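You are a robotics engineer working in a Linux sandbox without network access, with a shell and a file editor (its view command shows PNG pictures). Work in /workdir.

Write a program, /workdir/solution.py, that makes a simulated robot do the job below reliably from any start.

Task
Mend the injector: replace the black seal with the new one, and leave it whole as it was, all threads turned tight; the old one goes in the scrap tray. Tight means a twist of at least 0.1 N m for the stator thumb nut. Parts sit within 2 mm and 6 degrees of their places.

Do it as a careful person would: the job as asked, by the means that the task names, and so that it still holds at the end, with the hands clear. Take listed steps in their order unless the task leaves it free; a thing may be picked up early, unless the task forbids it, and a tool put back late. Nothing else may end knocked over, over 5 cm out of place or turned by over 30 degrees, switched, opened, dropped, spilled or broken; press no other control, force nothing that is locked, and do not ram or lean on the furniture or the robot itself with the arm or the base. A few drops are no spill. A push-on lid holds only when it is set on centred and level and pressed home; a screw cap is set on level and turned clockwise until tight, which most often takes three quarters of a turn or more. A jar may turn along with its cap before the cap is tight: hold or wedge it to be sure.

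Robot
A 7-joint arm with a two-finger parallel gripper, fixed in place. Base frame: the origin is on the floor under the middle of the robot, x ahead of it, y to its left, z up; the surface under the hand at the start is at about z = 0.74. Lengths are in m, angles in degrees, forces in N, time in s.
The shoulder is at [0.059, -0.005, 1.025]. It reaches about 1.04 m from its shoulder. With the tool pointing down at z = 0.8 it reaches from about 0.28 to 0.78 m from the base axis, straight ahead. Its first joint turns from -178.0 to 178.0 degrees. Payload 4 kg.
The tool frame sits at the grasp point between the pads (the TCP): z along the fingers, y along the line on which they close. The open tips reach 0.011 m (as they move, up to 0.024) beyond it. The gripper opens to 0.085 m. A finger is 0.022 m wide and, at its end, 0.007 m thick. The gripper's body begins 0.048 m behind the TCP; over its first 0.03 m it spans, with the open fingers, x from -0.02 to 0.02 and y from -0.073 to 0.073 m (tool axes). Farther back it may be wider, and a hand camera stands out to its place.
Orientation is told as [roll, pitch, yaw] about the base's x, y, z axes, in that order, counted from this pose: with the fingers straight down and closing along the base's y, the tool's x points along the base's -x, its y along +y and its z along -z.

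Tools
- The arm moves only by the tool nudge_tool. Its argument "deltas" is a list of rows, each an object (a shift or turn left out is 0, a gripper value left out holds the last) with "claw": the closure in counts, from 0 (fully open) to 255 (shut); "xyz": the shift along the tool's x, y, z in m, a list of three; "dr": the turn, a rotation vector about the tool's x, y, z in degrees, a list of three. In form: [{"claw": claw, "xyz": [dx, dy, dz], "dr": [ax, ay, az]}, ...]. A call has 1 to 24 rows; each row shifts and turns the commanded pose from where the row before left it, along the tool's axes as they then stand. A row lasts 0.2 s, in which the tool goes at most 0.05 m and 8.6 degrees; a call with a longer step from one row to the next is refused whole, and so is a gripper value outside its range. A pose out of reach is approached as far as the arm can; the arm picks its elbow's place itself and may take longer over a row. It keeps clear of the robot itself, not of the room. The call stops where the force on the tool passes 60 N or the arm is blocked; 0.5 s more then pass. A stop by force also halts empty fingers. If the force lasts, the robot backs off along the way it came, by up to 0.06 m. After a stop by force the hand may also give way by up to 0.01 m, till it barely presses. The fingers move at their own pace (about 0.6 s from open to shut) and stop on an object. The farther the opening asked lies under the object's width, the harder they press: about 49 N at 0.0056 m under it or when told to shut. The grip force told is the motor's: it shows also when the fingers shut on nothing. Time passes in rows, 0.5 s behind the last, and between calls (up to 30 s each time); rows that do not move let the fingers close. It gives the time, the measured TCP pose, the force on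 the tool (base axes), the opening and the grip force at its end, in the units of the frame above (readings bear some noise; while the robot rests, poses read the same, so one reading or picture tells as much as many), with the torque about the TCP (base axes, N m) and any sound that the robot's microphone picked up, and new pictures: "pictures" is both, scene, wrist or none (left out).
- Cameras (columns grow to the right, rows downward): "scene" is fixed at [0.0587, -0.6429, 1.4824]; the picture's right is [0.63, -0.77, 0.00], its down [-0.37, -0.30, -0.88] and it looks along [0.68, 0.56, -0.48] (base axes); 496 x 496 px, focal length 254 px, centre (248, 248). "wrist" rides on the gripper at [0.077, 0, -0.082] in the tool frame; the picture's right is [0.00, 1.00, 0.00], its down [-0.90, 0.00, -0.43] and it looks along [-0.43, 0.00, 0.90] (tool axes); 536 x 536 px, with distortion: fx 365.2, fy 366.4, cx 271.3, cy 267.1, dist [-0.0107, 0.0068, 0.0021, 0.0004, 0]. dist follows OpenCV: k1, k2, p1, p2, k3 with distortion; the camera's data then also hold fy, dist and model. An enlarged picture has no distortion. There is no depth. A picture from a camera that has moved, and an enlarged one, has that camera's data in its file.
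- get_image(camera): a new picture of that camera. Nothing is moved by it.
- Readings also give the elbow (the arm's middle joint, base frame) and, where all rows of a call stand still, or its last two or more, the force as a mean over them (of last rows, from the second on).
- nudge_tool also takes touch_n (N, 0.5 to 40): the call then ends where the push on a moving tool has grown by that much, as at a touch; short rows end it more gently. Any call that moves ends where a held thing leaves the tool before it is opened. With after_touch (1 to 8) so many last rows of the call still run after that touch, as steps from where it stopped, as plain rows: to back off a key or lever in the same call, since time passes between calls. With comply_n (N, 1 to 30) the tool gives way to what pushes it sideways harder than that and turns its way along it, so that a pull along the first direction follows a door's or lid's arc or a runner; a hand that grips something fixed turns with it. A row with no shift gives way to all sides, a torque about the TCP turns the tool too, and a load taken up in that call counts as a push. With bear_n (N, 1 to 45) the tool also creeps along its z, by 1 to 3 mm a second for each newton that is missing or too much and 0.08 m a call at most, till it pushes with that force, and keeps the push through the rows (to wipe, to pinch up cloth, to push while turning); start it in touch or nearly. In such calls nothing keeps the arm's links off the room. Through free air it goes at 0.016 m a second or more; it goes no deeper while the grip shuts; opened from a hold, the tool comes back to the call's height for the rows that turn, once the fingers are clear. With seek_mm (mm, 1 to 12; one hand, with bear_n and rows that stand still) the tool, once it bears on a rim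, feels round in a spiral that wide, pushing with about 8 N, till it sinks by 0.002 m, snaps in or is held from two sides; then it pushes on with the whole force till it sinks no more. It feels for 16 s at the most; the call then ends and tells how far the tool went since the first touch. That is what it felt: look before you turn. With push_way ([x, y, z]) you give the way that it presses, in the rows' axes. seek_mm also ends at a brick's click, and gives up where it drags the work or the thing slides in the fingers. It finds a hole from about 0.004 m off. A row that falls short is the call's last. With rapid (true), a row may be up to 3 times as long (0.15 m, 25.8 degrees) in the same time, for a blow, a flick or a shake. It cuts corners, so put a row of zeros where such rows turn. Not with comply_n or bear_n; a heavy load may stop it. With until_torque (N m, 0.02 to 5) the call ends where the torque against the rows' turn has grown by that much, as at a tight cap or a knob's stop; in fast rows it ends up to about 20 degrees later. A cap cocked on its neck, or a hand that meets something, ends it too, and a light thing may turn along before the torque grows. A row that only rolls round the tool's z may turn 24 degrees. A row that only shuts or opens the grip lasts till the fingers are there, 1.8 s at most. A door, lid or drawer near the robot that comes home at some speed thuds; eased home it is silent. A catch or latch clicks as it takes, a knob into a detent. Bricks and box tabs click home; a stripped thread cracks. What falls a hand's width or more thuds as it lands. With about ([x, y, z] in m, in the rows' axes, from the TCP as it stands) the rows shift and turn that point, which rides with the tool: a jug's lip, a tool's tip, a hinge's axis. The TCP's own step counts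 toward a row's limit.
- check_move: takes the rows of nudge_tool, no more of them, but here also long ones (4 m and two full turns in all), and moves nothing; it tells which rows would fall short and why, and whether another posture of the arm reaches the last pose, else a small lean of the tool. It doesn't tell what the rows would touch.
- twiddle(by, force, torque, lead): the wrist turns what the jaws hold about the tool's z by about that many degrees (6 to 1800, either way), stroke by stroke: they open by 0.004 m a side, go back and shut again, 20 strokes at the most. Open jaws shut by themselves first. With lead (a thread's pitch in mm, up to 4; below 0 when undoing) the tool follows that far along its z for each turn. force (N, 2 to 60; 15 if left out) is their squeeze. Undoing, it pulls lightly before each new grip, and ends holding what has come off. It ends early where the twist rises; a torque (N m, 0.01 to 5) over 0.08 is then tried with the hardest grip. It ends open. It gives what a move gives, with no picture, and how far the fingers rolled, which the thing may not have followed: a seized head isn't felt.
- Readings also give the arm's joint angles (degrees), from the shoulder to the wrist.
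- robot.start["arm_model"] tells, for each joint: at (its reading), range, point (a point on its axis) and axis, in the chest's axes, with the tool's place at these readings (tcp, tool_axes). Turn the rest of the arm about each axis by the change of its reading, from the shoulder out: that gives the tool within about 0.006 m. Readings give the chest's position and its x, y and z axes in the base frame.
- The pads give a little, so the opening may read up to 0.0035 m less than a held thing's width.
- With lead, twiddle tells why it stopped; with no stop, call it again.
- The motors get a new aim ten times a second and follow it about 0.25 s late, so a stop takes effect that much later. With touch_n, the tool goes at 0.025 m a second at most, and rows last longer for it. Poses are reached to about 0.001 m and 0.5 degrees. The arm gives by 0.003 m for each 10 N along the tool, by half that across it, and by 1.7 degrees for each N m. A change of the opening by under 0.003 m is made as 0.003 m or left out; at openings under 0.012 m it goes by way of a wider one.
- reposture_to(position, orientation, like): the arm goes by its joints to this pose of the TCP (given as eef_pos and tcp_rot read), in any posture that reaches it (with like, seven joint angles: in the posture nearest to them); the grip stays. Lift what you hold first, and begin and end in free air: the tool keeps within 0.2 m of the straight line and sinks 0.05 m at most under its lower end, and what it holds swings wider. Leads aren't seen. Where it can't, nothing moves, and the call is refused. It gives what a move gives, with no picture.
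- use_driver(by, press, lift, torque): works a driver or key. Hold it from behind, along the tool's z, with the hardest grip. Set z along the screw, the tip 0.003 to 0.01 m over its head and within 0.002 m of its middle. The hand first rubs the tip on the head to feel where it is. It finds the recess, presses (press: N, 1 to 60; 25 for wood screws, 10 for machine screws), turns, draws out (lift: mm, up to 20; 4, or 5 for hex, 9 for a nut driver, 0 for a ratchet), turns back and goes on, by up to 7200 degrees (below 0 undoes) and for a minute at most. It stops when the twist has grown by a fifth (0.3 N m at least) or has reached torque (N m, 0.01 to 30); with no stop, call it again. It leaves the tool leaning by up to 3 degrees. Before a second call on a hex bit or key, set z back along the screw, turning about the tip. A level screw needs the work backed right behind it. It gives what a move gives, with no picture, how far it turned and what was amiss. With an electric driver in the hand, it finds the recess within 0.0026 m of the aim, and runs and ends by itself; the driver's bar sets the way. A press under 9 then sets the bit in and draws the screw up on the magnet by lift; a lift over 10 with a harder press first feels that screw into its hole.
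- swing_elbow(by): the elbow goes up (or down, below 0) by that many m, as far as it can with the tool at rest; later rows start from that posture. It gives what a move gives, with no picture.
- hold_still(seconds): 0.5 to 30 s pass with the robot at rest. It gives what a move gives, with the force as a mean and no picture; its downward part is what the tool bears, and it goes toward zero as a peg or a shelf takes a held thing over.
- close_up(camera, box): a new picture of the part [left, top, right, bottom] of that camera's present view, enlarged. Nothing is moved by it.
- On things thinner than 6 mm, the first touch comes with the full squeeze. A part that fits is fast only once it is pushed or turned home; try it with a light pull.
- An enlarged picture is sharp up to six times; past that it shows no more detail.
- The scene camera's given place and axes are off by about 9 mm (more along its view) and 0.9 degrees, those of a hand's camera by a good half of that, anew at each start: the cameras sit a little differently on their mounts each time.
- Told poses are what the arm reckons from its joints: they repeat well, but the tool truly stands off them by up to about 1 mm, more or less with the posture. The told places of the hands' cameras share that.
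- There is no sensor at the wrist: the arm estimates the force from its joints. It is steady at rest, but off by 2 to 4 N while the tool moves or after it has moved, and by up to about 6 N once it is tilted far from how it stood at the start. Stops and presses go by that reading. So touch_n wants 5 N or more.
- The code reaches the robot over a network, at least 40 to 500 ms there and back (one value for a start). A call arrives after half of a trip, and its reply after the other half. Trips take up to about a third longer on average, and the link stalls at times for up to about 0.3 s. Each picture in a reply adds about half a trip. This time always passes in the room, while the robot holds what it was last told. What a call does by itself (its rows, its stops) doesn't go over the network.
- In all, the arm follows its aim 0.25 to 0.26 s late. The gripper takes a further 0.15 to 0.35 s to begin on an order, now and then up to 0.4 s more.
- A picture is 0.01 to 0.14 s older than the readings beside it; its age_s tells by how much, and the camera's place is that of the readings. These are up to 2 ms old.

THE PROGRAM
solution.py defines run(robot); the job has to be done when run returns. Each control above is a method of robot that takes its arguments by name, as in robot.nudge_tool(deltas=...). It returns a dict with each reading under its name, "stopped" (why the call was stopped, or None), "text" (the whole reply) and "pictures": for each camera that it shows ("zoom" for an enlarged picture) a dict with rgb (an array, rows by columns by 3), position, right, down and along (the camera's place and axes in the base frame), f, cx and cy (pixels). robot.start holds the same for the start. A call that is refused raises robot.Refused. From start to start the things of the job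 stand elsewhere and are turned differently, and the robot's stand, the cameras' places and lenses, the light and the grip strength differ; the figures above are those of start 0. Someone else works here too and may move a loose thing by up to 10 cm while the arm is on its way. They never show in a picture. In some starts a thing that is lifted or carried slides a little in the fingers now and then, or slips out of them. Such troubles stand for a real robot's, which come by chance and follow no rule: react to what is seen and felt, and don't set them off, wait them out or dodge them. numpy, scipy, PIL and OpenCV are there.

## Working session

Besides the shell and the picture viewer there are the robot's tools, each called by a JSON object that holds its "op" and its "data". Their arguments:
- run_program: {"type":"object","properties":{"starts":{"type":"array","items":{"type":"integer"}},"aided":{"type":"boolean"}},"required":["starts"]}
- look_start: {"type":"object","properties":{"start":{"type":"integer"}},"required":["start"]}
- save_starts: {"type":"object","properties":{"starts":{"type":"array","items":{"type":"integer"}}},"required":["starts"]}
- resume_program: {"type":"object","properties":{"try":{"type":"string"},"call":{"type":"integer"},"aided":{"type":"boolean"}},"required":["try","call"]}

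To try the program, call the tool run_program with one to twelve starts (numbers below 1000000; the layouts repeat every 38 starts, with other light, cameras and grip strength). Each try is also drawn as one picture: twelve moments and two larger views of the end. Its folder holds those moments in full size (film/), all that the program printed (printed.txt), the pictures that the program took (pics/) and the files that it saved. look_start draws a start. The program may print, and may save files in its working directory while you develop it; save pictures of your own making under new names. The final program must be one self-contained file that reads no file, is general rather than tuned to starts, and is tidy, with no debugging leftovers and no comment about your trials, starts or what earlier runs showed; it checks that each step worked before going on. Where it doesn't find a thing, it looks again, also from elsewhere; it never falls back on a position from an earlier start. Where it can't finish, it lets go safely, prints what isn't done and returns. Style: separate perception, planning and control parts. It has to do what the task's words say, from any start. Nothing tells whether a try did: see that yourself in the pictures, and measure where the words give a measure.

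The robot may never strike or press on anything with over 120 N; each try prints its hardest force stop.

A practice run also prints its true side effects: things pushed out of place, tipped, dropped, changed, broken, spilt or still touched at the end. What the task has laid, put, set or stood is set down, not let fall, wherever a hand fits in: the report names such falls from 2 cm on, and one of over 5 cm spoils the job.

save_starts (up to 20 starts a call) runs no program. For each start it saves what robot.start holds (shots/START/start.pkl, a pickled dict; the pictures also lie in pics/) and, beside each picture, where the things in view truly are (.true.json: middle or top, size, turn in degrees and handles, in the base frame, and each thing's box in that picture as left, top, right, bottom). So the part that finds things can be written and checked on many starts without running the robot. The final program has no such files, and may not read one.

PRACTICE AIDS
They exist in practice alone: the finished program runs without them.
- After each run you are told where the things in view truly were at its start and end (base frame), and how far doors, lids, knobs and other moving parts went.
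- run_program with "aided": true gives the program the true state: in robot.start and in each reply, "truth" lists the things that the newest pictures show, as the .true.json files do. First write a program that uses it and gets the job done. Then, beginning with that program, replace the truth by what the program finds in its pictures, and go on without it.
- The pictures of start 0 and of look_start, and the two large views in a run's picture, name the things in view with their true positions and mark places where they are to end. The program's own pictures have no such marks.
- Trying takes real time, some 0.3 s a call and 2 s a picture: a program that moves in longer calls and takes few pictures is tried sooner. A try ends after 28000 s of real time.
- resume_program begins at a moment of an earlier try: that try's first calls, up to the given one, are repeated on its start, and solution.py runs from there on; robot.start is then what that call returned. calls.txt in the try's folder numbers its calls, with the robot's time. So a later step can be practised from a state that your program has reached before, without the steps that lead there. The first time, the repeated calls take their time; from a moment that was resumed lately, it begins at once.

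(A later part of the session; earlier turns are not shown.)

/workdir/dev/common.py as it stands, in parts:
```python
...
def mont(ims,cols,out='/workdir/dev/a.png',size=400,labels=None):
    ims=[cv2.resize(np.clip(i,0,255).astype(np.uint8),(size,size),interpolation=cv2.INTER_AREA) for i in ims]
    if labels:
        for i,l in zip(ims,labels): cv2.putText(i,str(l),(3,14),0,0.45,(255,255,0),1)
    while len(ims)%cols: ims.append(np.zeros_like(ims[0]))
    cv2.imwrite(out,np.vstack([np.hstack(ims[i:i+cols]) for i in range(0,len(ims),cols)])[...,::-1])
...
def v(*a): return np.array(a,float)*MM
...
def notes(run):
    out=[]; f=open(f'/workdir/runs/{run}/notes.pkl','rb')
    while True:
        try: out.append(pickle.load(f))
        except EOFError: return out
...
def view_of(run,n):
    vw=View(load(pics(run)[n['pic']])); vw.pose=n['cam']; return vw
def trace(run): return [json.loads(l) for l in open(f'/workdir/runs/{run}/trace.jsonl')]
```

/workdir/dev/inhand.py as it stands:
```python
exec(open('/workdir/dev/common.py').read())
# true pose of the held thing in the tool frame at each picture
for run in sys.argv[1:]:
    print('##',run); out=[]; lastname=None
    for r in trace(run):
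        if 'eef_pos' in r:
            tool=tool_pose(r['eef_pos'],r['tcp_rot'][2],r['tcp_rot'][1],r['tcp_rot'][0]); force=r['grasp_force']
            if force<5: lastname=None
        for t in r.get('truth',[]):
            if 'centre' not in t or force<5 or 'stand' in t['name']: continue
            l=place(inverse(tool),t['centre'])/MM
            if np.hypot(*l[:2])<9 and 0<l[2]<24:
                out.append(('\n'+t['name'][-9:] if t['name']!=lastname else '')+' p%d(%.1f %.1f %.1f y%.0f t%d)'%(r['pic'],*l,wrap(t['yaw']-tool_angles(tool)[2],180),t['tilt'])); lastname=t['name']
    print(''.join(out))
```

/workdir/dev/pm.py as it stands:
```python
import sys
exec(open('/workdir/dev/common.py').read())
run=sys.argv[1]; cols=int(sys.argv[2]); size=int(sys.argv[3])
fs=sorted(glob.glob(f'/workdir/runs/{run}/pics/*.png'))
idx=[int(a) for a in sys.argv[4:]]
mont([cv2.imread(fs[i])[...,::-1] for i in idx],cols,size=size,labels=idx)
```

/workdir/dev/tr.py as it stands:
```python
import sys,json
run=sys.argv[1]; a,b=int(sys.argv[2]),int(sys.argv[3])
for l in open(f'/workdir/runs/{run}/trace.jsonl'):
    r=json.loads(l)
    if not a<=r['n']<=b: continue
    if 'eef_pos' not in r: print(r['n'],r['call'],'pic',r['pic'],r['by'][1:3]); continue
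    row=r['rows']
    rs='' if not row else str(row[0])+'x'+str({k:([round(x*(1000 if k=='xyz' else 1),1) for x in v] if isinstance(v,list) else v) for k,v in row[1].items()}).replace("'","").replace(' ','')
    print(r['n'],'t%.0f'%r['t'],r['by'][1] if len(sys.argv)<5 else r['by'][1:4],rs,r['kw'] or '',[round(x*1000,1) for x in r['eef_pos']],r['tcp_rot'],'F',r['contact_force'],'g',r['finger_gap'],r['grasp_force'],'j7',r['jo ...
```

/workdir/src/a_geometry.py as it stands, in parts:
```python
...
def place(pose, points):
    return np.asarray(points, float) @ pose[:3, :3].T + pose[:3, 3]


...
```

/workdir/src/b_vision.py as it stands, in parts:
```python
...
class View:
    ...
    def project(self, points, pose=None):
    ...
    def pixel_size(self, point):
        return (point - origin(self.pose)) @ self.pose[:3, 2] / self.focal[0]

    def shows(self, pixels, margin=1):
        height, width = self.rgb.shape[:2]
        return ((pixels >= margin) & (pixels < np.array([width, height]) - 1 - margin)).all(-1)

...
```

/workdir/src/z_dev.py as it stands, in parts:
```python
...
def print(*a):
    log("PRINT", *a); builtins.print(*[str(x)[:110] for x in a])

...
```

View /workdir/dev/a.png

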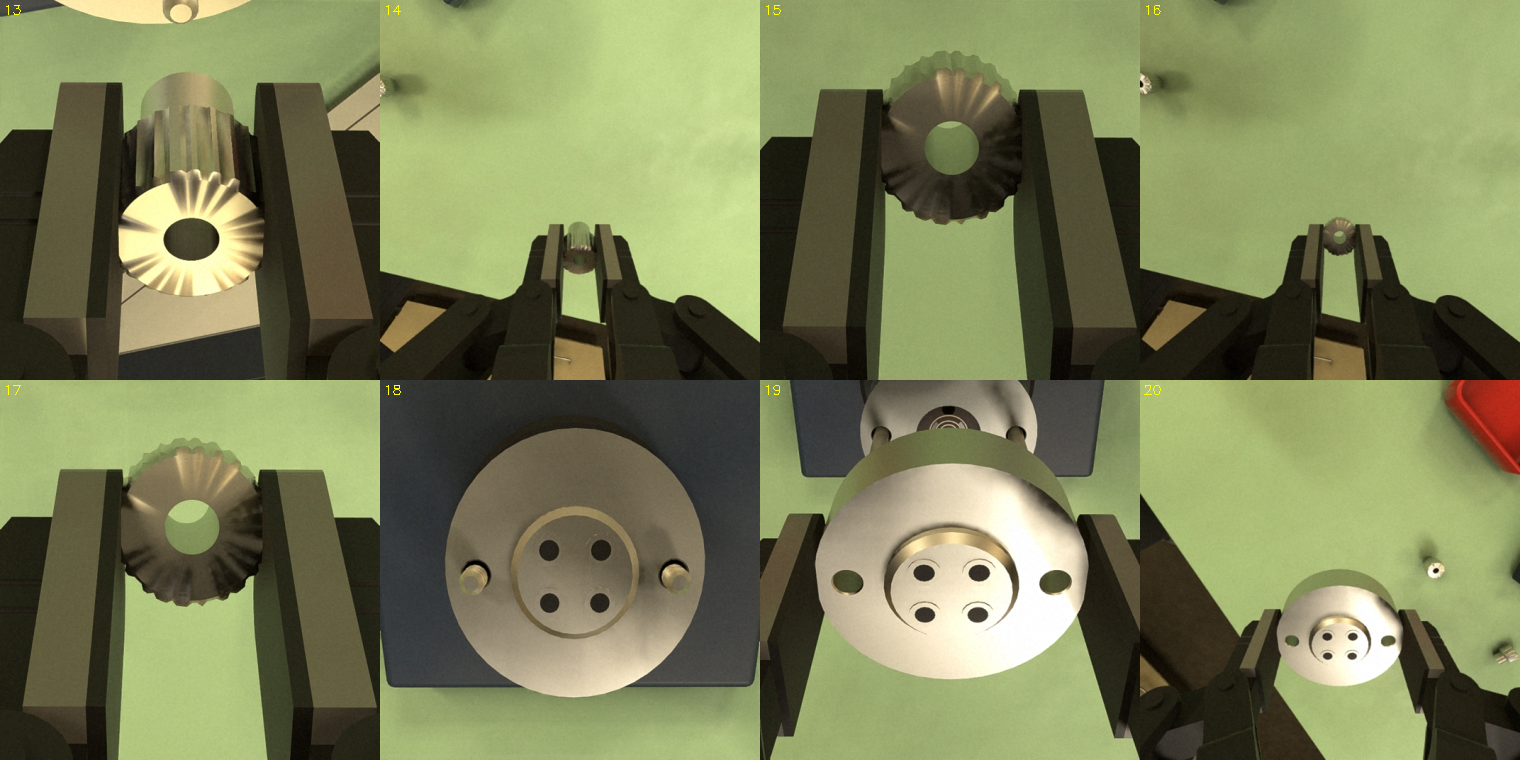

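```bash
cd /workdir && cut -c1-170 runs/013_start47/log.txt | sed 's/ r[0-9]* / /' | grep -n -B9 -A9 RAISED | cut -d- -f2- | cut -c1-170 | head -90; python3 dev/inhand.py 013_start47 013_start60 013_start63
```

```text
c31 p8 t99    height_change 0.0
c33 p8 t112    height_change 0.7
c34 p8 t113    height_change 0.0
c36 p8 t126    height_change 0.9
c37 p8 t127    height_change 0.1
c39 p8 t140    height_change 0.4
c40 p8 t141    height_change 0.0
c42 p8 t155    height_change 4.0
c43 p8 t156    height_change -3.4
28:c45 p8 t158    unscrew ['thumb nut'] RAISED Trouble('the thumb nut sticks')
c45 p8 t158 PRINT Trouble: the thumb nut sticks
c48 p8 t164    recover 
c48 p8 t164 === step 1 take off the thumb nut
c50 p9 t168       locate_stand see_valve ok 0.78 [1.   1.   1.   1.   0.86 0.81 0.13 1.  ] d [-0.45 -0.19  0.  ] yaw 0.2 tilt 0.0
c50 p9 t168    see_valve  [649.83 238.9  802.76] -84.04
c60 p9 t188    height_change 4.3
c61 p9 t189    height_change -1.2
c64 p10 t192       see_held call ok 0.6 [1.   0.44 1.  ] d [ 0.81 -0.41  2.46] yaw 0.0 tilt 0.9
c64 p10 t192    see_held thumb nut True held [-1.2  -0.4  24.89] lean 0.8
-
c100 p13 t303    height_change 0.0
c102 p13 t316    height_change 0.5
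c103 p13 t317    height_change 0.0
c105 p13 t330    height_change 4.2
c106 p13 t330    height_change -2.8
c109 p14 t333       see_held call ok 0.6 [1.   0.41 0.94] d [-0.57 -0.27  1.23] yaw 0.0 tilt 0.3
c109 p14 t333    see_held thumb nut True held [ 0.27 -0.26 28.31] lean 0.2
c109 p14 t333    unscrew thumb nut  held [ 0.27 -0.26 28.31] lean 0.2 undone 2400.0
c111 p15 t337    ground_is True
66:c112 p15 t339    set_down ['thumb nut'] RAISED Slipped('a part slipped from the fingers')
c112 p15 t339 PRINT Trouble: a part slipped from the fingers
c115 p15 t343    recover 
c115 p15 t343 === step 2 take off the thumb nut
c117 p16 t345       see_loose find ok 0.78 [1.   0.51 0.8 ] d [-11.82  -0.67   0.03] yaw 0.0 tilt 0.0
c117 p16 t345    find thumb nut  [511.61 200.47 740.03]
c120 p17 t351       see_loose pick_up ok 0.76 [1.   0.24 0.68] d [-0.27  0.1   1.39] yaw 0.0 tilt 0.0
c131 p18 t365       see_held call ok 0.47 [0.41 0.45 1.  ] d [-0.31  0.35  0.38] yaw -0.0 tilt 0.8
c131 p18 t365    see_held thumb nut True held [ 0.14  0.03 29.2 ] lean 0.7
c131 p18 t365    pick_up thumb nut  held [ 0.14  0.03 29.2 ] lean 0.7
-
c340 p56 t684    see_held thumb nut True held [ 0.39 -0.27 29.98] lean 0.4
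c348 p56 t693    insert thumb nut True held [ 0.39 -0.27 29.98] lean 0.4 miss [-1.01  0.33 -0.84]
c352 p56 t705    height_change 0.2
c353 p56 t707    start_thread thumb nut True
c374 p56 t812    screw_home thumb nut True undone 598.0
c374 p56 t812 === step 10 screw on a thumb nut
c377 p57 t815       see_loose find ok 0.76 [1.   0.56 0.57] d [ 0.05  0.24 -0.02] yaw -0.0 tilt 0.0
c377 p57 t815    find thumb nut  [508.15 190.41 739.98]
c380 p58 t820       see_loose pick_up NONE 0.004 [0. 0. 0.] d [-2.25  2.75  0.  ] yaw -0.0 tilt 0.0
175:c380 p58 t820    pick_up ['thumb nut'] RAISED Trouble('the thumb nut is not where it was')
c380 p58 t820 PRINT Trouble: the thumb nut is not where it was
c382 p58 t826    recover 
c382 p58 t826 === step 10 screw on a thumb nut
c384 p59 t827       see_loose find NONE 0.0076 [0. 0. 0.] d [-5.25  7.87  0.  ] yaw -0.0 tilt 0.0
c388 p61 t832       see_at find ok 0.74 [1.   0.66 0.83] d [ 2.56 -3.37 -0.21] yaw -0.0 tilt 0.0
c390 p62 t836       see_loose find ok 0.72 [1.   0.42 0.4 ] d [ 1.25 -0.53  1.29] yaw -0.0 tilt 0.0
c390 p62 t836    find thumb nut  [510.35 286.63 741.08]
c393 p63 t842       see_loose pick_up ok 0.74 [1.   0.3  0.68] d [0.1  0.32 0.8 ] yaw -0.0 tilt 0.0
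c406 p64 t858       see_held call ok 0.46 [0.95 0.37 1.  ] d [0.02 0.86 0.26] yaw -0.0 tilt 0.2
## 013_start47

thumb nut p10(-0.7 0.5 16.7 y86 t0) p11(-1.7 -0.4 15.3 y86 t0) p12(-2.0 -0.4 15.9 y86 t1)
thumb nut p14(0.7 0.2 18.9 y-5 t1) p15(-0.1 -1.0 18.8 y-5 t1)
thumb nut p18(-1.2 -0.5 20.5 y22 t0)
ator head p22(-0.6 0.2 16.7 y90 t0) p23(-1.3 -0.5 16.4 y-89 t0) p24(-0.8 -0.3 16.4 y-89 t0)
ator ring p26(-0.8 -0.2 15.3 y-90 t0) p27(-1.5 0.2 14.5 y-90 t0) p28(-2.0 -0.2 14.3 y-90 t0)
lack seal p30(0.8 -1.2 17.6 y0 t0) p31(-0.1 -0.3 17.7 y1 t0) p32(-0.3 -0.1 17.8 y1 t0)
new seal p36(0.4 0.2 16.7 y0 t1) p37(0.7 -0.9 17.2 y0 t1) p38(0.5 -1.1 16.8 y1 t0)
ator ring p42(-1.6 0.2 14.0 y89 t0) p43(-1.5 -0.4 14.9 y89 t0) p44(-1.3 -0.0 14.9 y89 t0)
ator head p48(-0.3 -0.3 16.3 y-90 t0) p49(-0.5 0.4 15.1 y89 t0) p50(-0.6 -0.1 15.6 y90 t0)
thumb nut p54(-0.6 0.2 21.5 y-49 t0) p56(0.7 0.0 19.9 y-49 t0)
thumb nut p64(-0.9 -0.0 21.9 y70 t0) p65(0.8 0.3 21.7 y71 t0) p66(-0.1 0.6 21.7 y70 t0)
## 013_start60

thumb nut p9(-0.1 -0.1 20.5 y9 t0) p10(-1.3 -0.1 1.0 y22 t0) p11(-0.8 -0.3 0.3 y22 t0)
thumb nut p13(-0.8 -0.4 20.3 y10 t0) p14(-0.5 -0.4 20.5 y10 t0) p15(-1.2 0.3 19.9 y10 t0)
ator head p17(0.9 0.2 15.6 y-90 t0) p18(0.7 -0.6 15.7 y-90 t0) p19(0.0 0.2 15.5 y-90 t1)
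ator ring p21(0.3 0.1 14.2 y-89 t0) p22(-0.1 -0.2 14.6 y-90 t0) p23(-0.2 0.6 14.5 y-90 t0)
lack seal p25(-0.1 -0.5 18.4 y1 t0) p26(-0.1 0.3 18.4 y1 t0) p27(0.4 0.5 17.2 y-0 t0)
new seal p31(0.1 -0.3 17.0 y0 t0) p32(-0.1 0.3 18.6 y0 t0) p33(0.2 -0.3 17.8 y0 t0)
ator ring p37(0.4 0.1 13.0 y89 t0) p38(-0.1 0.7 13.5 y90 t0) p39(0.1 -0.2 13.4 y90 t0)
ator head p43(0.5 0.2 15.0 y89 t0) p44(0.2 0.6 15.9 y89 t0) p45(0.5 0.6 15.5 y89 t0)
thumb nut p49(0.0 -0.1 18.2 y67 t0) p50(-0.5 -0.6 17.7 y68 t3) p51(-0.8 0.3 18.8 y68 t1)
thumb nut p54(-0.4 0.7 20.5 y55 t0) p55(-0.1 -0.5 21.0 y55 t4) p56(-0.6 0.2 20.7 y55 t0)
## 013_start63

thumb nut p9(0.9 0.2 19.2 y68 t0) p10(0.5 -0.0 19.9 y68 t1) p11(0.4 -0.2 19.7 y68 t0)
thumb nut p13(0.8 0.2 20.3 y72 t1) p14(0.8 0.0 20.3 y71 t1)
ator head p19(0.2 -0.4 16.7 y-89 t0) p20(0.0 -0.4 15.9 y-89 t0) p21(-0.1 0.6 15.2 y-89 t1)
ator ring p23(0.1 -0.3 13.6 y89 t0) p24(0.1 -0.4 14.3 y89 t0) p25(0.2 0.2 13.9 y89 t0)
lack seal p27(0.5 0.1 16.9 y1 t0) p28(0.4 0.1 16.7 y-0 t0) p29(-0.2 0.3 16.9 y-0 t0)
new seal p33(0.1 0.0 16.5 y0 t2) p34(0.3 0.1 16.9 y0 t2) p35(0.2 0.2 16.2 y1 t0)
ator ring p39(-0.1 -0.1 13.4 y-89 t0) p40(-0.5 -0.2 12.7 y-89 t0) p41(-0.4 0.2 13.0 y-89 t0)
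ator head p45(0.2 0.9 14.6 y-89 t0) p46(-0.4 -0.0 15.1 y-90 t0) p47(0.5 0.2 14.8 y-89 t0)
thumb nut p51(-0.7 0.4 20.6 y-67 t1) p52(-0.2 -0.1 20.1 y-68 t9) p53(-0.6 -0.2 20.4 y-68 t0)
```

```bash
cd /workdir && python3 dev/tr.py 013_start47 41 50 | cut -c1-260; python3 dev/tr.py 013_start47 111 115 | cut -c1-260; echo; python3 dev/tr.py 013_start48 224 233 | cut -c1-260; echo; cut -c1-170 runs/013_start60/log.txt | sed 's/ r[0-9]* / /' | grep -v height_ch | sed -n 10,24p; python3 dev/tr.py 013_start60 46 62 | cut -c1-260;  python3 dev/pm.py 013_start60 4 380 9 10 11 49 50 51 55 56
```

```text
41 t149 regrip_nut 15x{claw:180}  [647.6, 259.4, 870.7] [-0.1, -0.3, 54.3] F [0.6, 0.0, 0.2] g 0.0168 46.2 j7 -125.9  
42 t155 height_change 14x{xyz:[0.0,0.0,-4.0]}  [648.3, 259.1, 874.7] [0.3, -0.1, -5.8] F [0.0, -0.5, -0.4] g 0.0164 45.6 j7 128.9  
43 t156 height_change 1x{xyz:[0.0,0.0,3.3]}  [648.0, 259.2, 871.3] [0.3, -0.1, -5.9] F [0.3, -0.5, 1.0] g 0.0164 46.1 j7 128.5  
44 t157 move 3x{xyz:[0.0,0.0,-3.3],dr:[0.0,-0.0,-0.0]} {'touch_n': 15} [647.4, 259.7, 870.4] [0.2, 0.0, -5.9] F [-0.7, -0.5, -0.8] g 0.016 45.5 j7 128.6 stopped in row 3: the force on the tool changed by as much as was aske 
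45 t158 move 1x{xyz:[0.0,0.0,-1.3],dr:[0.0,-0.0,-0.0]} {'touch_n': 15} [647.4, 259.7, 870.4] [0.1, 0.0, -5.9] F [-1.1, 0.9, -3.0] g 0.016 45.7 j7 128.6  
46 t160 recover  {'seconds': 1} [647.4, 259.7, 870.4] [0.1, 0.1, -5.9] F [-1.2, 1.0, -3.1] g 0.016 45.9 j7 128.7  
47 t162 grip 1x{claw:177}  [647.6, 259.6, 870.6] [0.1, 0.1, -5.9] F [0.4, -0.7, 0.6] g 0.0265 0.1 j7 128.7  
48 t164 move 3x{xyz:[0.0,0.0,-7.5],dr:[-0.0,-0.0,-0.0]} {'touch_n': 15} [647.5, 259.4, 894.8] [0.1, 0.1, -5.9] F [1.1, -1.0, -1.7] g 0.0265 0.1 j7 129.8  
49 t168 move 19x{xyz:[2.2,-2.6,-0.0],dr:[-0.0,-0.0,7.9],claw:180}  [600.1, 215.7, 894.6] [-0.1, 0.1, -155.6] F [2.5, 0.1, -0.4] g 0.0265 0.1 j7 -9.9  
50 close_up pic 9 ['view_valve', 'see_valve']
111 get_image pic 15 ['map_bench', 'ground_is']
112 t339 move 3x{xyz:[19.6,1.0,0.0],dr:[-0.0,-0.1,-0.0]}  [508.0, 189.0, 896.3] [0.2, 0.0, -111.3] F [1.0, -1.1, 0.0] g 0.0 35.2 j7 20.7 stopped in row 3: the held thing left the tool; the commanded pose is  thud
113 t341 recover  {'seconds': 1} [508.0, 188.9, 896.4] [0.2, 0.0, -111.3] F [1.0, -1.1, 0.0] g 0.0 34.9 j7 20.8  
114 t342 grip 1x{claw:225}  [508.0, 188.9, 896.4] [0.2, 0.0, -111.3] F [1.0, -1.1, 0.0] g 0.0099 0.1 j7 20.8  
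115 t343 move 1x{xyz:[0.0,0.0,0.0],dr:[-0.0,-0.0,-0.0]} {'touch_n': 15} [508.0, 188.9, 896.4] [0.2, 0.0, -111.3] F [1.0, -1.1, 0.1] g 0.0099 0.0 j7 20.8  

224 close_up pic 41 ['see_loose', 'pick_up']
225 t541 move 1x{xyz:[19.7,-0.2,-0.0],dr:[0.0,0.0,0.1],claw:48}  [446.7, 373.6, 812.8] [0.0, 0.1, -103.6] F [-1.7, -0.2, 0.4] g 0.0694 0.0 j7 28.9  
226 t543 move 2x{xyz:[0.0,0.0,15.8],dr:[-0.0,-0.0,-0.0]} {'touch_n': 12} [446.6, 374.3, 782.0] [0.0, 0.2, -103.6] F [-1.6, -0.5, 0.1] g 0.0694 0.1 j7 28.6  
227 t545 move 5x{xyz:[0.0,0.0,3.8],dr:[0.0,0.0,0.0]} {'touch_n': 9} [446.3, 373.8, 762.9] [0.0, 0.1, -103.6] F [-0.2, 0.0, 1.3] g 0.0694 0.0 j7 28.5  
228 t547 grip 1x{claw:255}  [446.6, 374.1, 763.2] [-0.1, 0.2, -103.6] F [-0.1, 1.3, 1.4] g 0.0547 34.4 j7 28.5  
229 t548 move 4x{xyz:[-0.0,-0.0,-3.0],dr:[-0.0,-0.0,0.0]} {'touch_n': 15} [446.3, 373.9, 775.0] [-0.1, 0.2, -103.6] F [-0.7, -0.1, -1.5] g 0.0547 34.5 j7 29.7  
230 t550 move 6x{xyz:[-0.0,-0.0,-19.7],dr:[-0.0,0.0,0.0]}  [446.1, 373.8, 843.2] [0.0, 0.1, -103.6] F [-4.3, -1.3, -1.6] g 0.0228 2.4 j7 29.8 stopped in row 4: the held thing left the tool; the commanded pose is  
231 t552 recover  {'seconds': 1} [446.2, 373.8, 843.4] [0.0, 0.2, -103.6] F [-2.6, -0.1, -0.8] g 0.0 28.1 j7 29.8  
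232 t553 grip 1x{claw:225}  [446.2, 373.8, 843.4] [0.0, 0.2, -103.6] F [-2.5, -0.2, -0.8] g 0.0099 0.1 j7 29.8  
233 t556 move 5x{xyz:[0.0,0.0,-9.9],dr:[0.0,0.0,-0.0]} {'touch_n': 15} [446.3, 373.2, 892.6] [0.1, 0.3, -103.6] F [-2.2, 0.3, -0.6] g 0.0099 0.0 j7 29.9  

c15 p8 t36       locate_stand see_valve ok 0.86 [1.   1.   1.   1.   0.87 0.75 0.96 1.  ] d [-0.05 -0.01  0.  ] yaw 0.0 tilt 0.0
c15 p8 t36    see_valve  [600.9  385.48 802.55] -40.33
c54 p9 t157       see_held call ok 0.63 [1.   0.36 1.  ] d [ 0.16 -0.09 -1.58] yaw -0.0 tilt 0.2
c54 p9 t157    see_held thumb nut True held [-0.04 -0.09 30.64] lean 0.2
c54 p9 t157    unscrew thumb nut  held [-0.04 -0.09 30.64] lean 0.2 undone 2400.0
c56 p10 t161    ground_is True
c59 p11 t167       see_held call NONE 0.27 [0.37 0.19 0.07] d [-2.88 -3.12 -0.29] yaw 0.0 tilt 5.3
c59 p11 t167    see_held thumb nut False held [-0.04 -0.09 30.64] lean 0.2
c64 p11 t174    set_down thumb nut  [474.88 302.93 740.  ]
c64 p11 t174 === step 2 take off the thumb nut
c67 p12 t178       locate_stand see_valve ok 0.81 [1.   1.   1.   1.   0.88 0.81 0.92 1.  ] d [-0.14 -0.15  0.  ] yaw 0.0 tilt 0.0
c67 p12 t178    see_valve  [600.73 385.47 802.55] -40.27
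c104 p13 t300       see_held call ok 0.62 [1.   0.37 0.88] d [ 0.09 -0.06 -1.39] yaw -0.0 tilt 0.2
c104 p13 t300    see_held thumb nut True held [-0.39 -0.06 30.25] lean 0.3
c104 p13 t300    unscrew thumb nut  held [-0.39 -0.06 30.25] lean 0.3 undone 2400.0
46 t134 regrip_nut 15x{claw:180}  [584.8, 399.3, 869.9] [0.0, -0.2, 67.4] F [-2.9, 0.8, 0.7] g 0.0156 39.9 j7 -128.3  
47 t140 height_change 14x{xyz:[0.0,0.0,-4.0]}  [584.8, 399.2, 870.7] [0.0, -0.1, 7.5] F [-1.4, 0.9, -7.5] g 0.0156 39.8 j7 129.6  
48 t141 height_change 1x{xyz:[0.0,0.0,3.3]}  [584.8, 399.2, 870.7] [0.0, -0.1, 7.3] F [-1.4, 0.0, 1.2] g 0.0156 40.2 j7 129.5  
49 t148 regrip_nut 15x{claw:180}  [584.8, 399.4, 870.2] [0.2, 0.0, 67.2] F [-1.1, -0.3, -0.3] g 0.0168 39.3 j7 -128.7  
50 t153 height_change 14x{xyz:[0.0,0.0,-4.0]}  [585.7, 399.6, 875.4] [0.2, 0.1, 7.2] F [0.2, 0.2, -0.8] g 0.0168 40.1 j7 130.6  
51 t154 height_change 1x{xyz:[0.0,0.0,3.3]}  [585.1, 399.2, 870.4] [0.1, 0.2, 7.1] F [-0.5, 1.1, -2.0] g 0.0168 40.1 j7 130.2  
52 t156 move 3x{xyz:[0.0,0.0,-3.3],dr:[-0.0,-0.0,0.0]} {'touch_n': 15} [585.6, 399.5, 881.5] [0.2, 0.1, 7.0] F [-0.2, 0.1, 0.6] g 0.0168 39.9 j7 130.6  
53 t157 move 1x{xyz:[0.0,0.0,-14.8],dr:[0.0,-0.0,0.0]}  [585.0, 399.1, 895.5] [0.1, 0.2, 7.1] F [1.8, 0.3, -0.3] g 0.0168 40.0 j7 131.4  
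54 close_up pic 9 ['see_held', 'draw_up']
55 t161 move 14x{xyz:[9.0,-11.1,-0.1],dr:[-0.0,0.0,7.6]}  [466.3, 242.3, 897.0] [-0.1, 0.2, -99.1] F [-0.2, -0.4, -0.1] g 0.0152 40.1 j7 27.5  
56 get_image pic 10 ['map_bench', 'ground_is']
57 t162 move 3x{xyz:[19.7,0.9,0.0],dr:[-0.1,0.0,0.0]}  [475.9, 302.5, 897.2] [0.1, 0.2, -99.0] F [0.7, 0.4, 1.3] g 0.0152 39.6 j7 23.6  
58 t167 move 5x{xyz:[-0.0,-0.1,19.8],dr:[0.0,0.0,0.0]} {'touch_n': 12} [475.4, 302.7, 798.3] [0.1, 0.3, -99.0] F [0.7, 0.6, 0.3] g 0.0152 40.1 j7 19.5  
59 close_up pic 11 ['see_held', 'set_down']
60 t168 move 1x{xyz:[0.0,0.0,0.0],dr:[-0.0,-0.0,0.0]}  [475.5, 302.6, 798.8] [0.1, 0.3, -99.0] F [0.6, 0.6, 0.4] g 0.0152 40.0 j7 19.5  
61 t170 move 2x{xyz:[-0.0,-0.0,10.0],dr:[-0.0,0.0,0.0]} {'touch_n': 12} [475.0, 302.4, 778.4] [0.1, 0.3, -99.0] F [2.5, 1.6, 0.9] g 0.0152 40.5 j7 18.7  
62 t172 move 6x{xyz:[-0.0,-0.0,3.7],dr:[-0.0,0.0,0.0]} {'touch_n': 6} [474.9, 302.8, 764.5] [0.1, 0.3, -99.0] F [0.0, -1.3, 1.2] g 0.0152 39.5 j7 18.1 stopped in row 6: the force on the tool changed by as much as was aske 
```

View /workdir/dev/a.png

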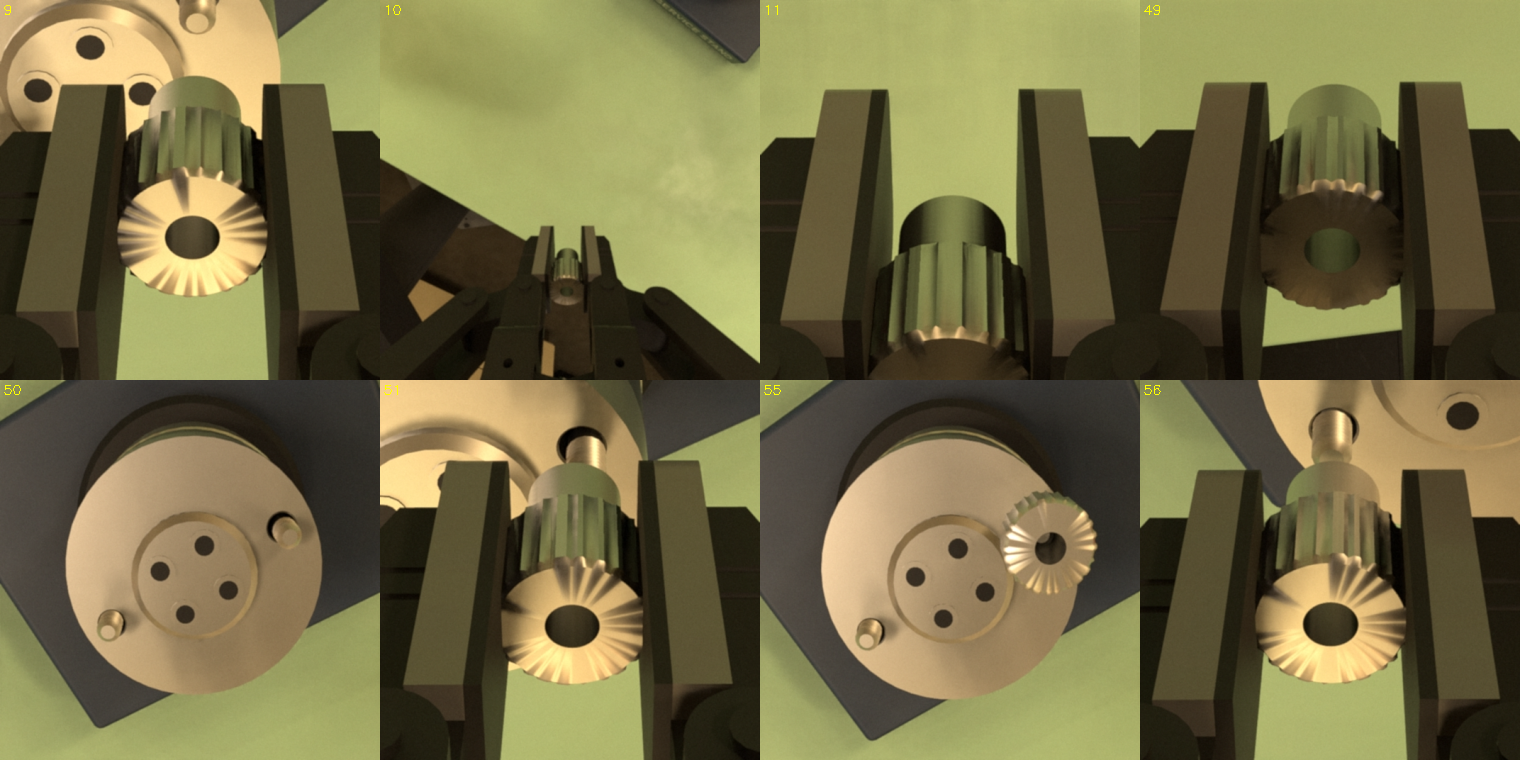

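```bash
cd /workdir && python3 - <<'E'
exec(open('/workdir/dev/common.py').read())
for run in ('010_start0','010_start1','010_start5','010_start37','013_start63'):
    print(run)
    tr=[r for r in trace(run) if 'truth' in r]
    out=[]
    for r in tr[-8:]:
        st=[t['yaw'] for t in r['truth'] if t['name']=='valve stand']
        out.append((r['n'],st,[(t['centre'][2],t['yaw']) for t in r['truth'] if 'nut' in t['name'] and t['centre'][2]>0.8]))
    print(out)
E
python3 dev/tr.py 013_start47 352 374 | cut -c1-250; python3 dev/tr.py 013_start60 340 356 | cut -c1-250; head -50 runs/012_start5/log.txt | cut -c1-200
```

```text
010_start0
[(269, [-52.0], []), (271, [-52.0], [(0.876, -14.0)]), (276, [-52.0], [(0.855, -14.0)]), (278, [-52.0], [(0.85, -14.0)]), (284, [-52.0], [(0.85, 42.0)]), (299, [-52.0], [(0.847, -137.0)]), (310, [-52.0], [(0.846, -56.0)]), (312, [-52.0], [(0.846, -56.0)])]
010_start1
[(262, [-46.0], [(0.874, -174.0)]), (264, [-46.0], [(0.874, -22.0)]), (274, [-46.0], [(0.855, -22.0)]), (276, [-46.0], [(0.85, -22.0)]), (282, [-46.0], [(0.85, 34.0)]), (297, [-46.0], [(0.847, -145.0)]), (311, [-46.0], [(0.846, -84.0)]), (313, [-46.0], [(0.846, -84.0)])]
010_start5
[(258, [-45.0], [(0.873, -172.0)]), (260, [-45.0], [(0.872, -20.0)]), (270, [-45.0], [(0.855, -20.0)]), (272, [-45.0], [(0.85, -20.0)]), (278, [-45.0], [(0.85, 36.0)]), (293, [-45.0], [(0.847, -142.0)]), (304, [-45.0], [(0.846, -64.0)]), (306, [-45.0], [(0.846, -64.0)])]
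010_start37
[(261, [-22.0], [(0.873, -128.0)]), (263, [-22.0], [(0.872, 24.0)]), (273, [-22.0], [(0.855, 24.0)]), (275, [-22.0], [(0.85, 24.0)]), (281, [-22.0], [(0.85, 78.0)]), (296, [-22.0], [(0.847, -101.0)]), (310, [-22.0], [(0.845, -42.0)]), (312, [-22.0], [(0.845, -42.0)])]
013_start63
[(696, [12.0], [(0.846, -91.0)]), (697, [12.0], [(0.846, -91.0)]), (698, [12.0], [(0.846, -91.0)]), (699, [12.0], [(0.846, -91.0)]), (700, [12.0], [(0.846, -91.0)]), (701, [12.0], [(0.846, -91.0)]), (702, [12.0], [(0.846, -91.0)]), (703, [12.0], [(0.846, -91.0)])]
352 t705 height_change 1x{xyz:[0.0,0.0,-7.0]}  [647.6, 260.1, 870.1] [0.4, 0.4, 39.0] F [1.4, 1.4, -12.4] g 0.016 46.0 j7 -157.3  
353 t707 start_thread 2x{xyz:[0.0,0.0,4.0]}  [648.8, 260.0, 873.8] [0.2, 0.0, 38.9] F [1.2, -0.9, 0.3] g 0.0244 0.0 j7 -157.3  
354 t708 move 2x{xyz:[0.3,-0.3,2.5],dr:[0.1,0.0,0.0]} {'touch_n': 9} [648.7, 258.7, 867.3] [-0.2, -0.1, 38.9] F [0.8, -1.4, -0.2] g 0.0244 0.0 j7 -157.3  
355 t710 move 1x{xyz:[-0.1,0.3,1.0],dr:[-0.0,-0.0,-0.0]}  [648.8, 258.6, 866.8] [-0.1, 0.0, 38.9] F [1.3, -1.2, 0.1] g 0.0244 0.0 j7 -157.3  
356 t711 move 1x{xyz:[-0.1,0.4,0.7],dr:[0.0,0.0,-0.0]}  [648.3, 259.8, 866.6] [-0.1, 0.0, 38.9] F [1.5, -1.2, -0.2] g 0.0244 0.1 j7 -157.4  
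357 t712 move 1x{xyz:[0.1,-0.3,0.6],dr:[-0.0,0.0,-0.0]}  [648.2, 259.6, 866.3] [-0.1, 0.0, 38.9] F [1.4, -1.0, 0.1] g 0.0244 0.0 j7 -157.4  
358 t719 regrip_nut 16x{claw:180}  [648.1, 259.3, 865.6] [0.2, -0.1, -6.1] F [1.9, 1.5, -0.5] g 0.0155 45.6 j7 124.8  
359 t724 screw_home 13x{dr:[0.0,0.0,23.1]} {'until_torque': 0.3} [647.9, 260.6, 865.3] [0.0, -0.1, 53.8] F [-0.5, 1.4, 0.4] g 0.0155 45.5 j7 -128.2  
360 t732 regrip_nut 15x{claw:180}  [647.8, 259.5, 865.8] [0.3, -0.1, -6.4] F [0.5, -1.3, 0.4] g 0.0168 45.6 j7 125.6  
361 t737 screw_home 13x{dr:[0.0,0.0,23.1]} {'until_torque': 0.3} [647.9, 260.4, 865.4] [0.1, -0.1, 53.6] F [0.1, 2.2, 0.4] g 0.0164 46.1 j7 -128.2  
362 t744 regrip_nut 15x{claw:180}  [648.4, 259.5, 865.0] [0.0, -0.3, -6.1] F [3.1, 2.1, -0.5] g 0.0168 46.0 j7 125.8  
363 t750 screw_home 13x{dr:[0.0,0.0,23.1]} {'until_torque': 0.3} [648.2, 260.7, 864.9] [0.0, -0.1, 53.7] F [0.7, 1.8, -0.7] g 0.0168 45.5 j7 -128.2  
364 t756 regrip_nut 15x{claw:180}  [648.4, 259.6, 865.8] [0.2, 0.0, -6.0] F [0.9, 1.3, -1.3] g 0.0155 45.5 j7 126.8  
365 t762 screw_home 13x{dr:[0.0,0.0,23.1]} {'until_torque': 0.3} [648.0, 260.6, 865.3] [0.0, -0.1, 53.9] F [-0.5, 1.9, 0.3] g 0.0155 45.4 j7 -125.7  
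366 t769 regrip_nut 15x{claw:180}  [648.5, 259.6, 865.3] [-0.2, -0.2, -6.3] F [2.8, 0.5, 0.9] g 0.0168 45.7 j7 126.4  
367 t774 screw_home 13x{dr:[0.0,0.0,23.1]} {'until_torque': 0.3} [648.2, 260.8, 865.1] [-0.1, -0.2, 53.8] F [-0.1, 1.6, 0.9] g 0.0164 45.0 j7 -125.5  
368 t782 regrip_nut 15x{claw:180}  [648.5, 259.4, 865.1] [-0.2, -0.1, -6.2] F [0.0, -0.6, 0.6] g 0.0168 45.1 j7 126.5  
369 t787 screw_home 13x{dr:[0.0,0.0,23.1]} {'until_torque': 0.3} [647.9, 260.9, 864.6] [0.1, 0.0, 53.7] F [0.3, 1.4, 0.3] g 0.0168 46.0 j7 -125.9  
370 t794 regrip_nut 15x{claw:180}  [648.4, 259.5, 866.0] [0.1, -0.3, -5.9] F [0.3, 0.4, 0.9] g 0.016 45.7 j7 126.6  
371 t797 screw_home 13x{dr:[0.0,0.0,23.1]} {'until_torque': 0.3} [647.6, 259.2, 865.6] [0.0, 0.1, -104.6] F [0.3, 0.5, 0.7] g 0.016 45.4 j7 52.9 stopped in row 5: the torque grew by the amount asked; the commanded p 
372 t798 screw_home 2x{claw:180}  [647.8, 258.8, 865.8] [0.1, 0.0, -96.0] F [0.8, 0.6, 0.4] g 0.0244 0.1 j7 60.5  
373 t810 screw_home  {'by': 1080, 'torque': 0.2, 'lead': 0.9} [647.6, 259.3, 865.7] [0.0, 0.0, -103.2] F [1.7, -0.1, -0.3] g 0.0244 0.1 j7 53.8 the twist at the wrist rose to the torque asked for 
374 t812 move 4x{xyz:[-0.0,-0.0,-3.8],dr:[0.0,0.0,-0.0]}  [647.4, 259.1, 881.4] [0.0, 0.0, -103.2] F [1.4, -0.6, -1.1] g 0.0244 0.1 j7 53.7  
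340 t636 move 1x{xyz:[-0.5,0.3,-0.0],dr:[0.0,0.0,-0.0]}  [584.1, 398.8, 865.4] [0.3, -0.1, 52.2] F [0.4, -1.0, 0.9] g 0.0256 0.1 j7 -163.8  
341 t637 move 1x{xyz:[-0.2,-0.3,-0.0],dr:[-0.0,0.0,0.0]}  [584.8, 398.9, 865.5] [0.3, -0.2, 52.2] F [0.3, -1.0, 0.9] g 0.0256 0.2 j7 -163.8  
342 t644 regrip_nut 16x{claw:180}  [584.9, 399.0, 865.7] [0.3, 0.1, 7.5] F [1.4, 4.0, 0.2] g 0.0156 40.3 j7 128.2  
343 t649 screw_home 13x{dr:[0.0,0.0,23.1]} {'until_torque': 0.3} [584.8, 399.2, 865.0] [0.1, -0.2, 66.9] F [-0.4, 2.1, 2.2] g 0.0156 39.8 j7 -131.1  
344 t656 regrip_nut 15x{claw:180}  [585.6, 399.2, 865.2] [0.3, 0.0, 7.3] F [1.6, -0.3, 1.6] g 0.0168 39.4 j7 131.6  
345 t662 screw_home 13x{dr:[0.0,0.0,23.1]} {'until_torque': 0.3} [585.1, 399.5, 864.6] [0.1, -0.3, 67.0] F [-0.6, 0.7, 2.8] g 0.0164 40.8 j7 -128.3  
346 t669 regrip_nut 15x{claw:180}  [585.5, 399.2, 865.4] [0.3, 0.0, 7.4] F [1.5, 0.4, -0.8] g 0.0168 39.7 j7 129.4  
347 t674 screw_home 13x{dr:[0.0,0.0,23.1]} {'until_torque': 0.3} [585.0, 399.8, 864.7] [0.2, -0.4, 67.1] F [-0.7, 1.7, 0.6] g 0.0168 40.3 j7 -128.1  
348 t681 regrip_nut 15x{claw:180}  [585.3, 399.2, 866.1] [0.3, 0.0, 7.3] F [1.0, -0.7, 1.6] g 0.0156 40.1 j7 130.1  
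349 t687 screw_home 13x{dr:[0.0,0.0,23.1]} {'until_torque': 0.3} [585.1, 399.4, 865.3] [0.1, -0.3, 66.7] F [-0.2, 3.8, 2.7] g 0.0156 39.5 j7 -130.7  
350 t694 regrip_nut 15x{claw:180}  [585.5, 398.9, 865.5] [0.2, 0.0, 7.4] F [2.3, 2.4, -0.5] g 0.0168 40.0 j7 129.6  
351 t699 screw_home 13x{dr:[0.0,0.0,23.1]} {'until_torque': 0.3} [585.1, 399.7, 864.9] [0.2, -0.1, 66.9] F [0.1, 2.6, 2.5] g 0.0168 39.9 j7 -128.6  
352 t706 regrip_nut 15x{claw:180}  [585.1, 399.2, 865.2] [0.2, -0.1, 7.4] F [0.5, 2.0, 1.4] g 0.0168 40.0 j7 129.9  
353 t711 screw_home 13x{dr:[0.0,0.0,23.1]} {'until_torque': 0.3} [584.9, 399.4, 864.4] [0.2, -0.4, 66.9] F [-0.4, 3.1, -0.9] g 0.0168 39.6 j7 -130.2  
354 t716 screw_home 10x{claw:180}  [585.1, 398.1, 865.6] [0.1, 0.4, -82.7] F [-0.5, -2.1, 0.6] g 0.0252 0.0 j7 42.0  
355 t730 screw_home  {'by': 1080, 'torque': 0.2, 'lead': 0.9} [584.8, 399.3, 865.1] [0.0, 0.0, -168.9] F [0.5, 0.9, 0.5] g 0.0244 0.1 j7 -38.1 the twist at the wrist rose to the torque asked for 
356 t732 move 4x{xyz:[0.0,0.0,-3.8],dr:[0.0,0.0,-0.0]}  [585.1, 399.0, 880.3] [-0.1, 0.1, -168.9] F [-0.6, 1.1, 0.3] g 0.0244 0.0 j7 -37.6  
c1 p2 t0 r365 before [([0.582, 0.358, 0.847], -142.0, 0), ([0.554, 0.203, 0.751], 176.0, 0)] [([0.597, 0.343, 0.791], -45.0, 0)] 873.3 3.8 [0.22, 0.05, 0.01] 0.025
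c2 p2 t649 r467 ], [0.0, 1.0, 0.0], [0.0, 0.0, 1.0]]
fingers rolled: 617.0
strokes: 5
stopped: the twist at the wrist rose to the torque asked for
c3 p3 t649 r469 twiddle .12 [([0.582, 0.358, 0.846], -44.0, 0), ([0.554, 0.203, 0.751], 176.0, 0)] [([0.597, 0.343, 0.791], -45.0, 0)] 872.1 159.4 [-0.05, 0.12, 0.03] 0.0257
c4 p3 t661 r491 .0], [0.0, 1.0, 0.0], [0.0, 0.0, 1.0]]
fingers rolled: 2.0
strokes: 2
stopped: the twist at the wrist rose to the torque asked for
c5 p4 t661 r492 twiddle 0.20 [([0.582, 0.358, 0.846], -61.0, 0), ([0.554, 0.203, 0.751], 176.0, 0)] [([0.597, 0.343, 0.791], -45.0, 0)] 872.0 141.6 [-0.09, -0.07, -0.15] 0.025
c6 p4 t674 r514 .0], [0.0, 1.0, 0.0], [0.0, 0.0, 1.0]]
fingers rolled: 1.0
strokes: 2
stopped: the twist at the wrist rose to the torque asked for
c7 p5 t674 r516 twiddle 0.30 [([0.582, 0.358, 0.846], -76.0, 0), ([0.554, 0.203, 0.751], 176.0, 0)] [([0.597, 0.343, 0.791], -45.0, 0)] 872.1 125.6 [-0.19, -0.01, 0.09] 0.025
c10 p6 t677 r526 undone [([0.582, 0.358, 0.846], -18.0, 0), ([0.554, 0.203, 0.751], 176.0, 0)] [([0.597, 0.343, 0.791], -45.0, 0)] 872.2 -174.3 [-0.18, 0.21, 0.0] 0.016
c12 p7 t679 r532 step [([0.582, 0.358, 0.846], -22.0, 0), ([0.554, 0.203, 0.751], 176.0, 0)] [([0.597, 0.343, 0.791], -45.0, 0)] 872.2 -178.0 [-0.08, 0.17, 0.03] 0.016
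c12 p7 t679 r532 
c14 p8 t681 r538 step [([0.582, 0.358, 0.846], -26.0, 0), ([0.554, 0.203, 0.751], 176.0, 0)] [([0.597, 0.343, 0.791], -45.0, 0)] 872.1 177.8 [-0.07, 0.1, 0.02] 0.0156
c14 p8 t681 r538 
c16 p9 t682 r545 step [([0.582, 0.358, 0.846], -30.0, 0), ([0.554, 0.203, 0.751], 176.0, 0)] [([0.597, 0.343, 0.791], -45.0, 0)] 872.1 173.8 [-0.16, 0.11, 0.17] 0.0156
c16 p9 t682 r545 
c18 p10 t684 r551 step [([0.582, 0.358, 0.846], -34.0, 0), ([0.554, 0.203, 0.751], 176.0, 0)] [([0.597, 0.343, 0.791], -45.0, 0)] 872.1 169.9 [-0.16, -0.13, 0.03] 0.0156
c18 p10 t684 r551 
c20 p11 t686 r558 step [([0.582, 0.358, 0.846], -38.0, 0), ([0.554, 0.203, 0.751], 176.0, 0)] [([0.597, 0.343, 0.791], -45.0, 0)] 872.1 165.8 [0.09, 0.24, -0.06] 0.0156
c20 p11 t686 r558 
c22 p12 t688 r565 step [([0.582, 0.358, 0.846], -41.0, 0), ([0.554, 0.203, 0.751], 176.0, 0)] [([0.597, 0.343, 0.791], -45.0, 0)] 872.1 162.0 [0.03, 0.05, 0.01] 0.0156
c22 p12 t688 r565 
c24 p13 t690 r571 step [([0.582, 0.358, 0.846], -45.0, 0), ([0.554, 0.203, 0.751], 176.0, 0)] [([0.597, 0.343, 0.791], -45.0, 0)] 872.1 157.8 [0.08, 0.18, 0.03] 0.0156
c24 p13 t690 r571 
c26 p14 t691 r577 step [([0.582, 0.358, 0.846], -49.0, 0), ([0.554, 0.203, 0.751], 176.0, 0)] [([0.597, 0.343, 0.791], -45.0, 0)] 872.1 153.8 [-0.09, 0.01, 0.07] 0.0156
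c26 p14 t691 r577 
c28 p15 t693 r583 step [([0.582, 0.358, 0.846], -53.0, 0), ([0.554, 0.203, 0.751], 176.0, 0)] [([0.597, 0.343, 0.791], -45.0, 0)] 872.0 149.8 [-0.03, -0.19, 0.09] 0.0156
c28 p15 t693 r583 
c30 p16 t695 r588 step [([0.582, 0.358, 0.846], -56.0, 0), ([0.554, 0.203, 0.751], 176.0, 0)] [([0.597, 0.343, 0.791], -45.0, 0)] 872.0 146.0 [-0.11, 0.07, 0.07] 0.0156
c30 p16 t695 r588 
c32 p17 t696 r594 step [([0.582, 0.358, 0.846], -60.0, 0), ([0.554, 0.203, 0.751], 176.0, 0)] [([0.597, 0.343, 0.791], -45.0, 0)] 872.0 142.2 [-0.14, 0.09, 0.09] 0.0156
c32 p17 t696 r594 
c34 p18 t698 r600 step [([0.582, 0.358, 0.846], -63.0, 0), ([0.554, 0.203, 0.751], 176.0, 0)] [([0.597, 0.343, 0.791], -45.0, 0)] 872.0 138.1 [-0.05, -0.01, -0.06] 0.0156
c34 p18 t698 r600 
c36 p19 t700 r606 step [([0.582, 0.358, 0.846], -67.0, 0), ([0.554, 0.203, 0.751], 176.0, 0)] [([0.597, 0.343, 0.791], -45.0, 0)] 872.0 133.9 [0.04, 0.17, -0.07] 0.016
c36 p19 t700 r606 
c38 p20 t702 r613 step [([0.582, 0.358, 0.846], -70.0, 0), ([0.554, 0.203, 0.751], 176.0, 0)] [([0.597, 0.343, 0.791], -45.0, 0)] 872.0 130.1 [0.0, 0.14, 0.17] 0.016
c38 p20 t702 r613 
c40 p21 t704 r619 step [([0.582, 0.358, 0.846], -74.0, 0), ([0.554, 0.203, 0.751], 176.0, 0)] [([0.597, 0.343, 0.791], -45.0, 0)] 872.0 126.1 [-0.12, 0.31, 0.09] 0.016
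c40 p21 t704 r619 
c42 p22 t705 r625 step [([0.582, 0.358, 0.846], -77.0, 0), ([0.554, 0.203, 0.751], 176.0, 0)] [([0.597, 0.343, 0.791], -45.0, 0)] 872.0 122.3 [-0.11, -0.05, 0.23] 0.016
c42 p22 t705 r625 
c44 p23 t707 r631 step [([0.582, 0.358, 0.846], -80.0, 0)] [([0.597, 0.343, 0.791], -45.0, 0)] 872.0 118.3 [-0.04, 0.17, 0.5] 0.016
```

```bash
cd /workdir && python3 - <<'E'
exec(open('/workdir/dev/common.py').read())
run='013_start63'
ns=notes(run); ims=[]; lab=[]
P=np.array([0.666,0.21,0.748])
for n in ns:
    vw=view_of(run,n)
    u=vw.project(P)
    if vw.shows(u,40) and n['pic']>50:
        s=int(0.02/vw.pixel_size(P)); 
        im=cv2.getRectSubPix(vw.rgb,(2*s,2*s),(float(u[0]),float(u[1]))); ims.append(im); lab.append('%d %s %.2f'%(n['pic'],n['by'][0],n['score']))
    if len(ims)>=6: break
for run,k in (('013_start48',[59,64,66,51,20]),('013_start63',[18]),):
    for n in notes(run):
        if n['pic'] in k and n['by'][0]=='locate_stand':
            vw=view_of(run,n)
            for x in (-21,21):
                P=place(n['pose'],v(x,0,41)); u=vw.project(P); s=int(0.006/vw.pixel_size(P))
                ims.append(cv2.getRectSubPix(vw.rgb,(2*s,2*s),(float(u[0]),float(u[1])))); lab.append(n['pic'])
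mont(ims,6,size=260,labels=lab)
E
```

```text
(no output)
```

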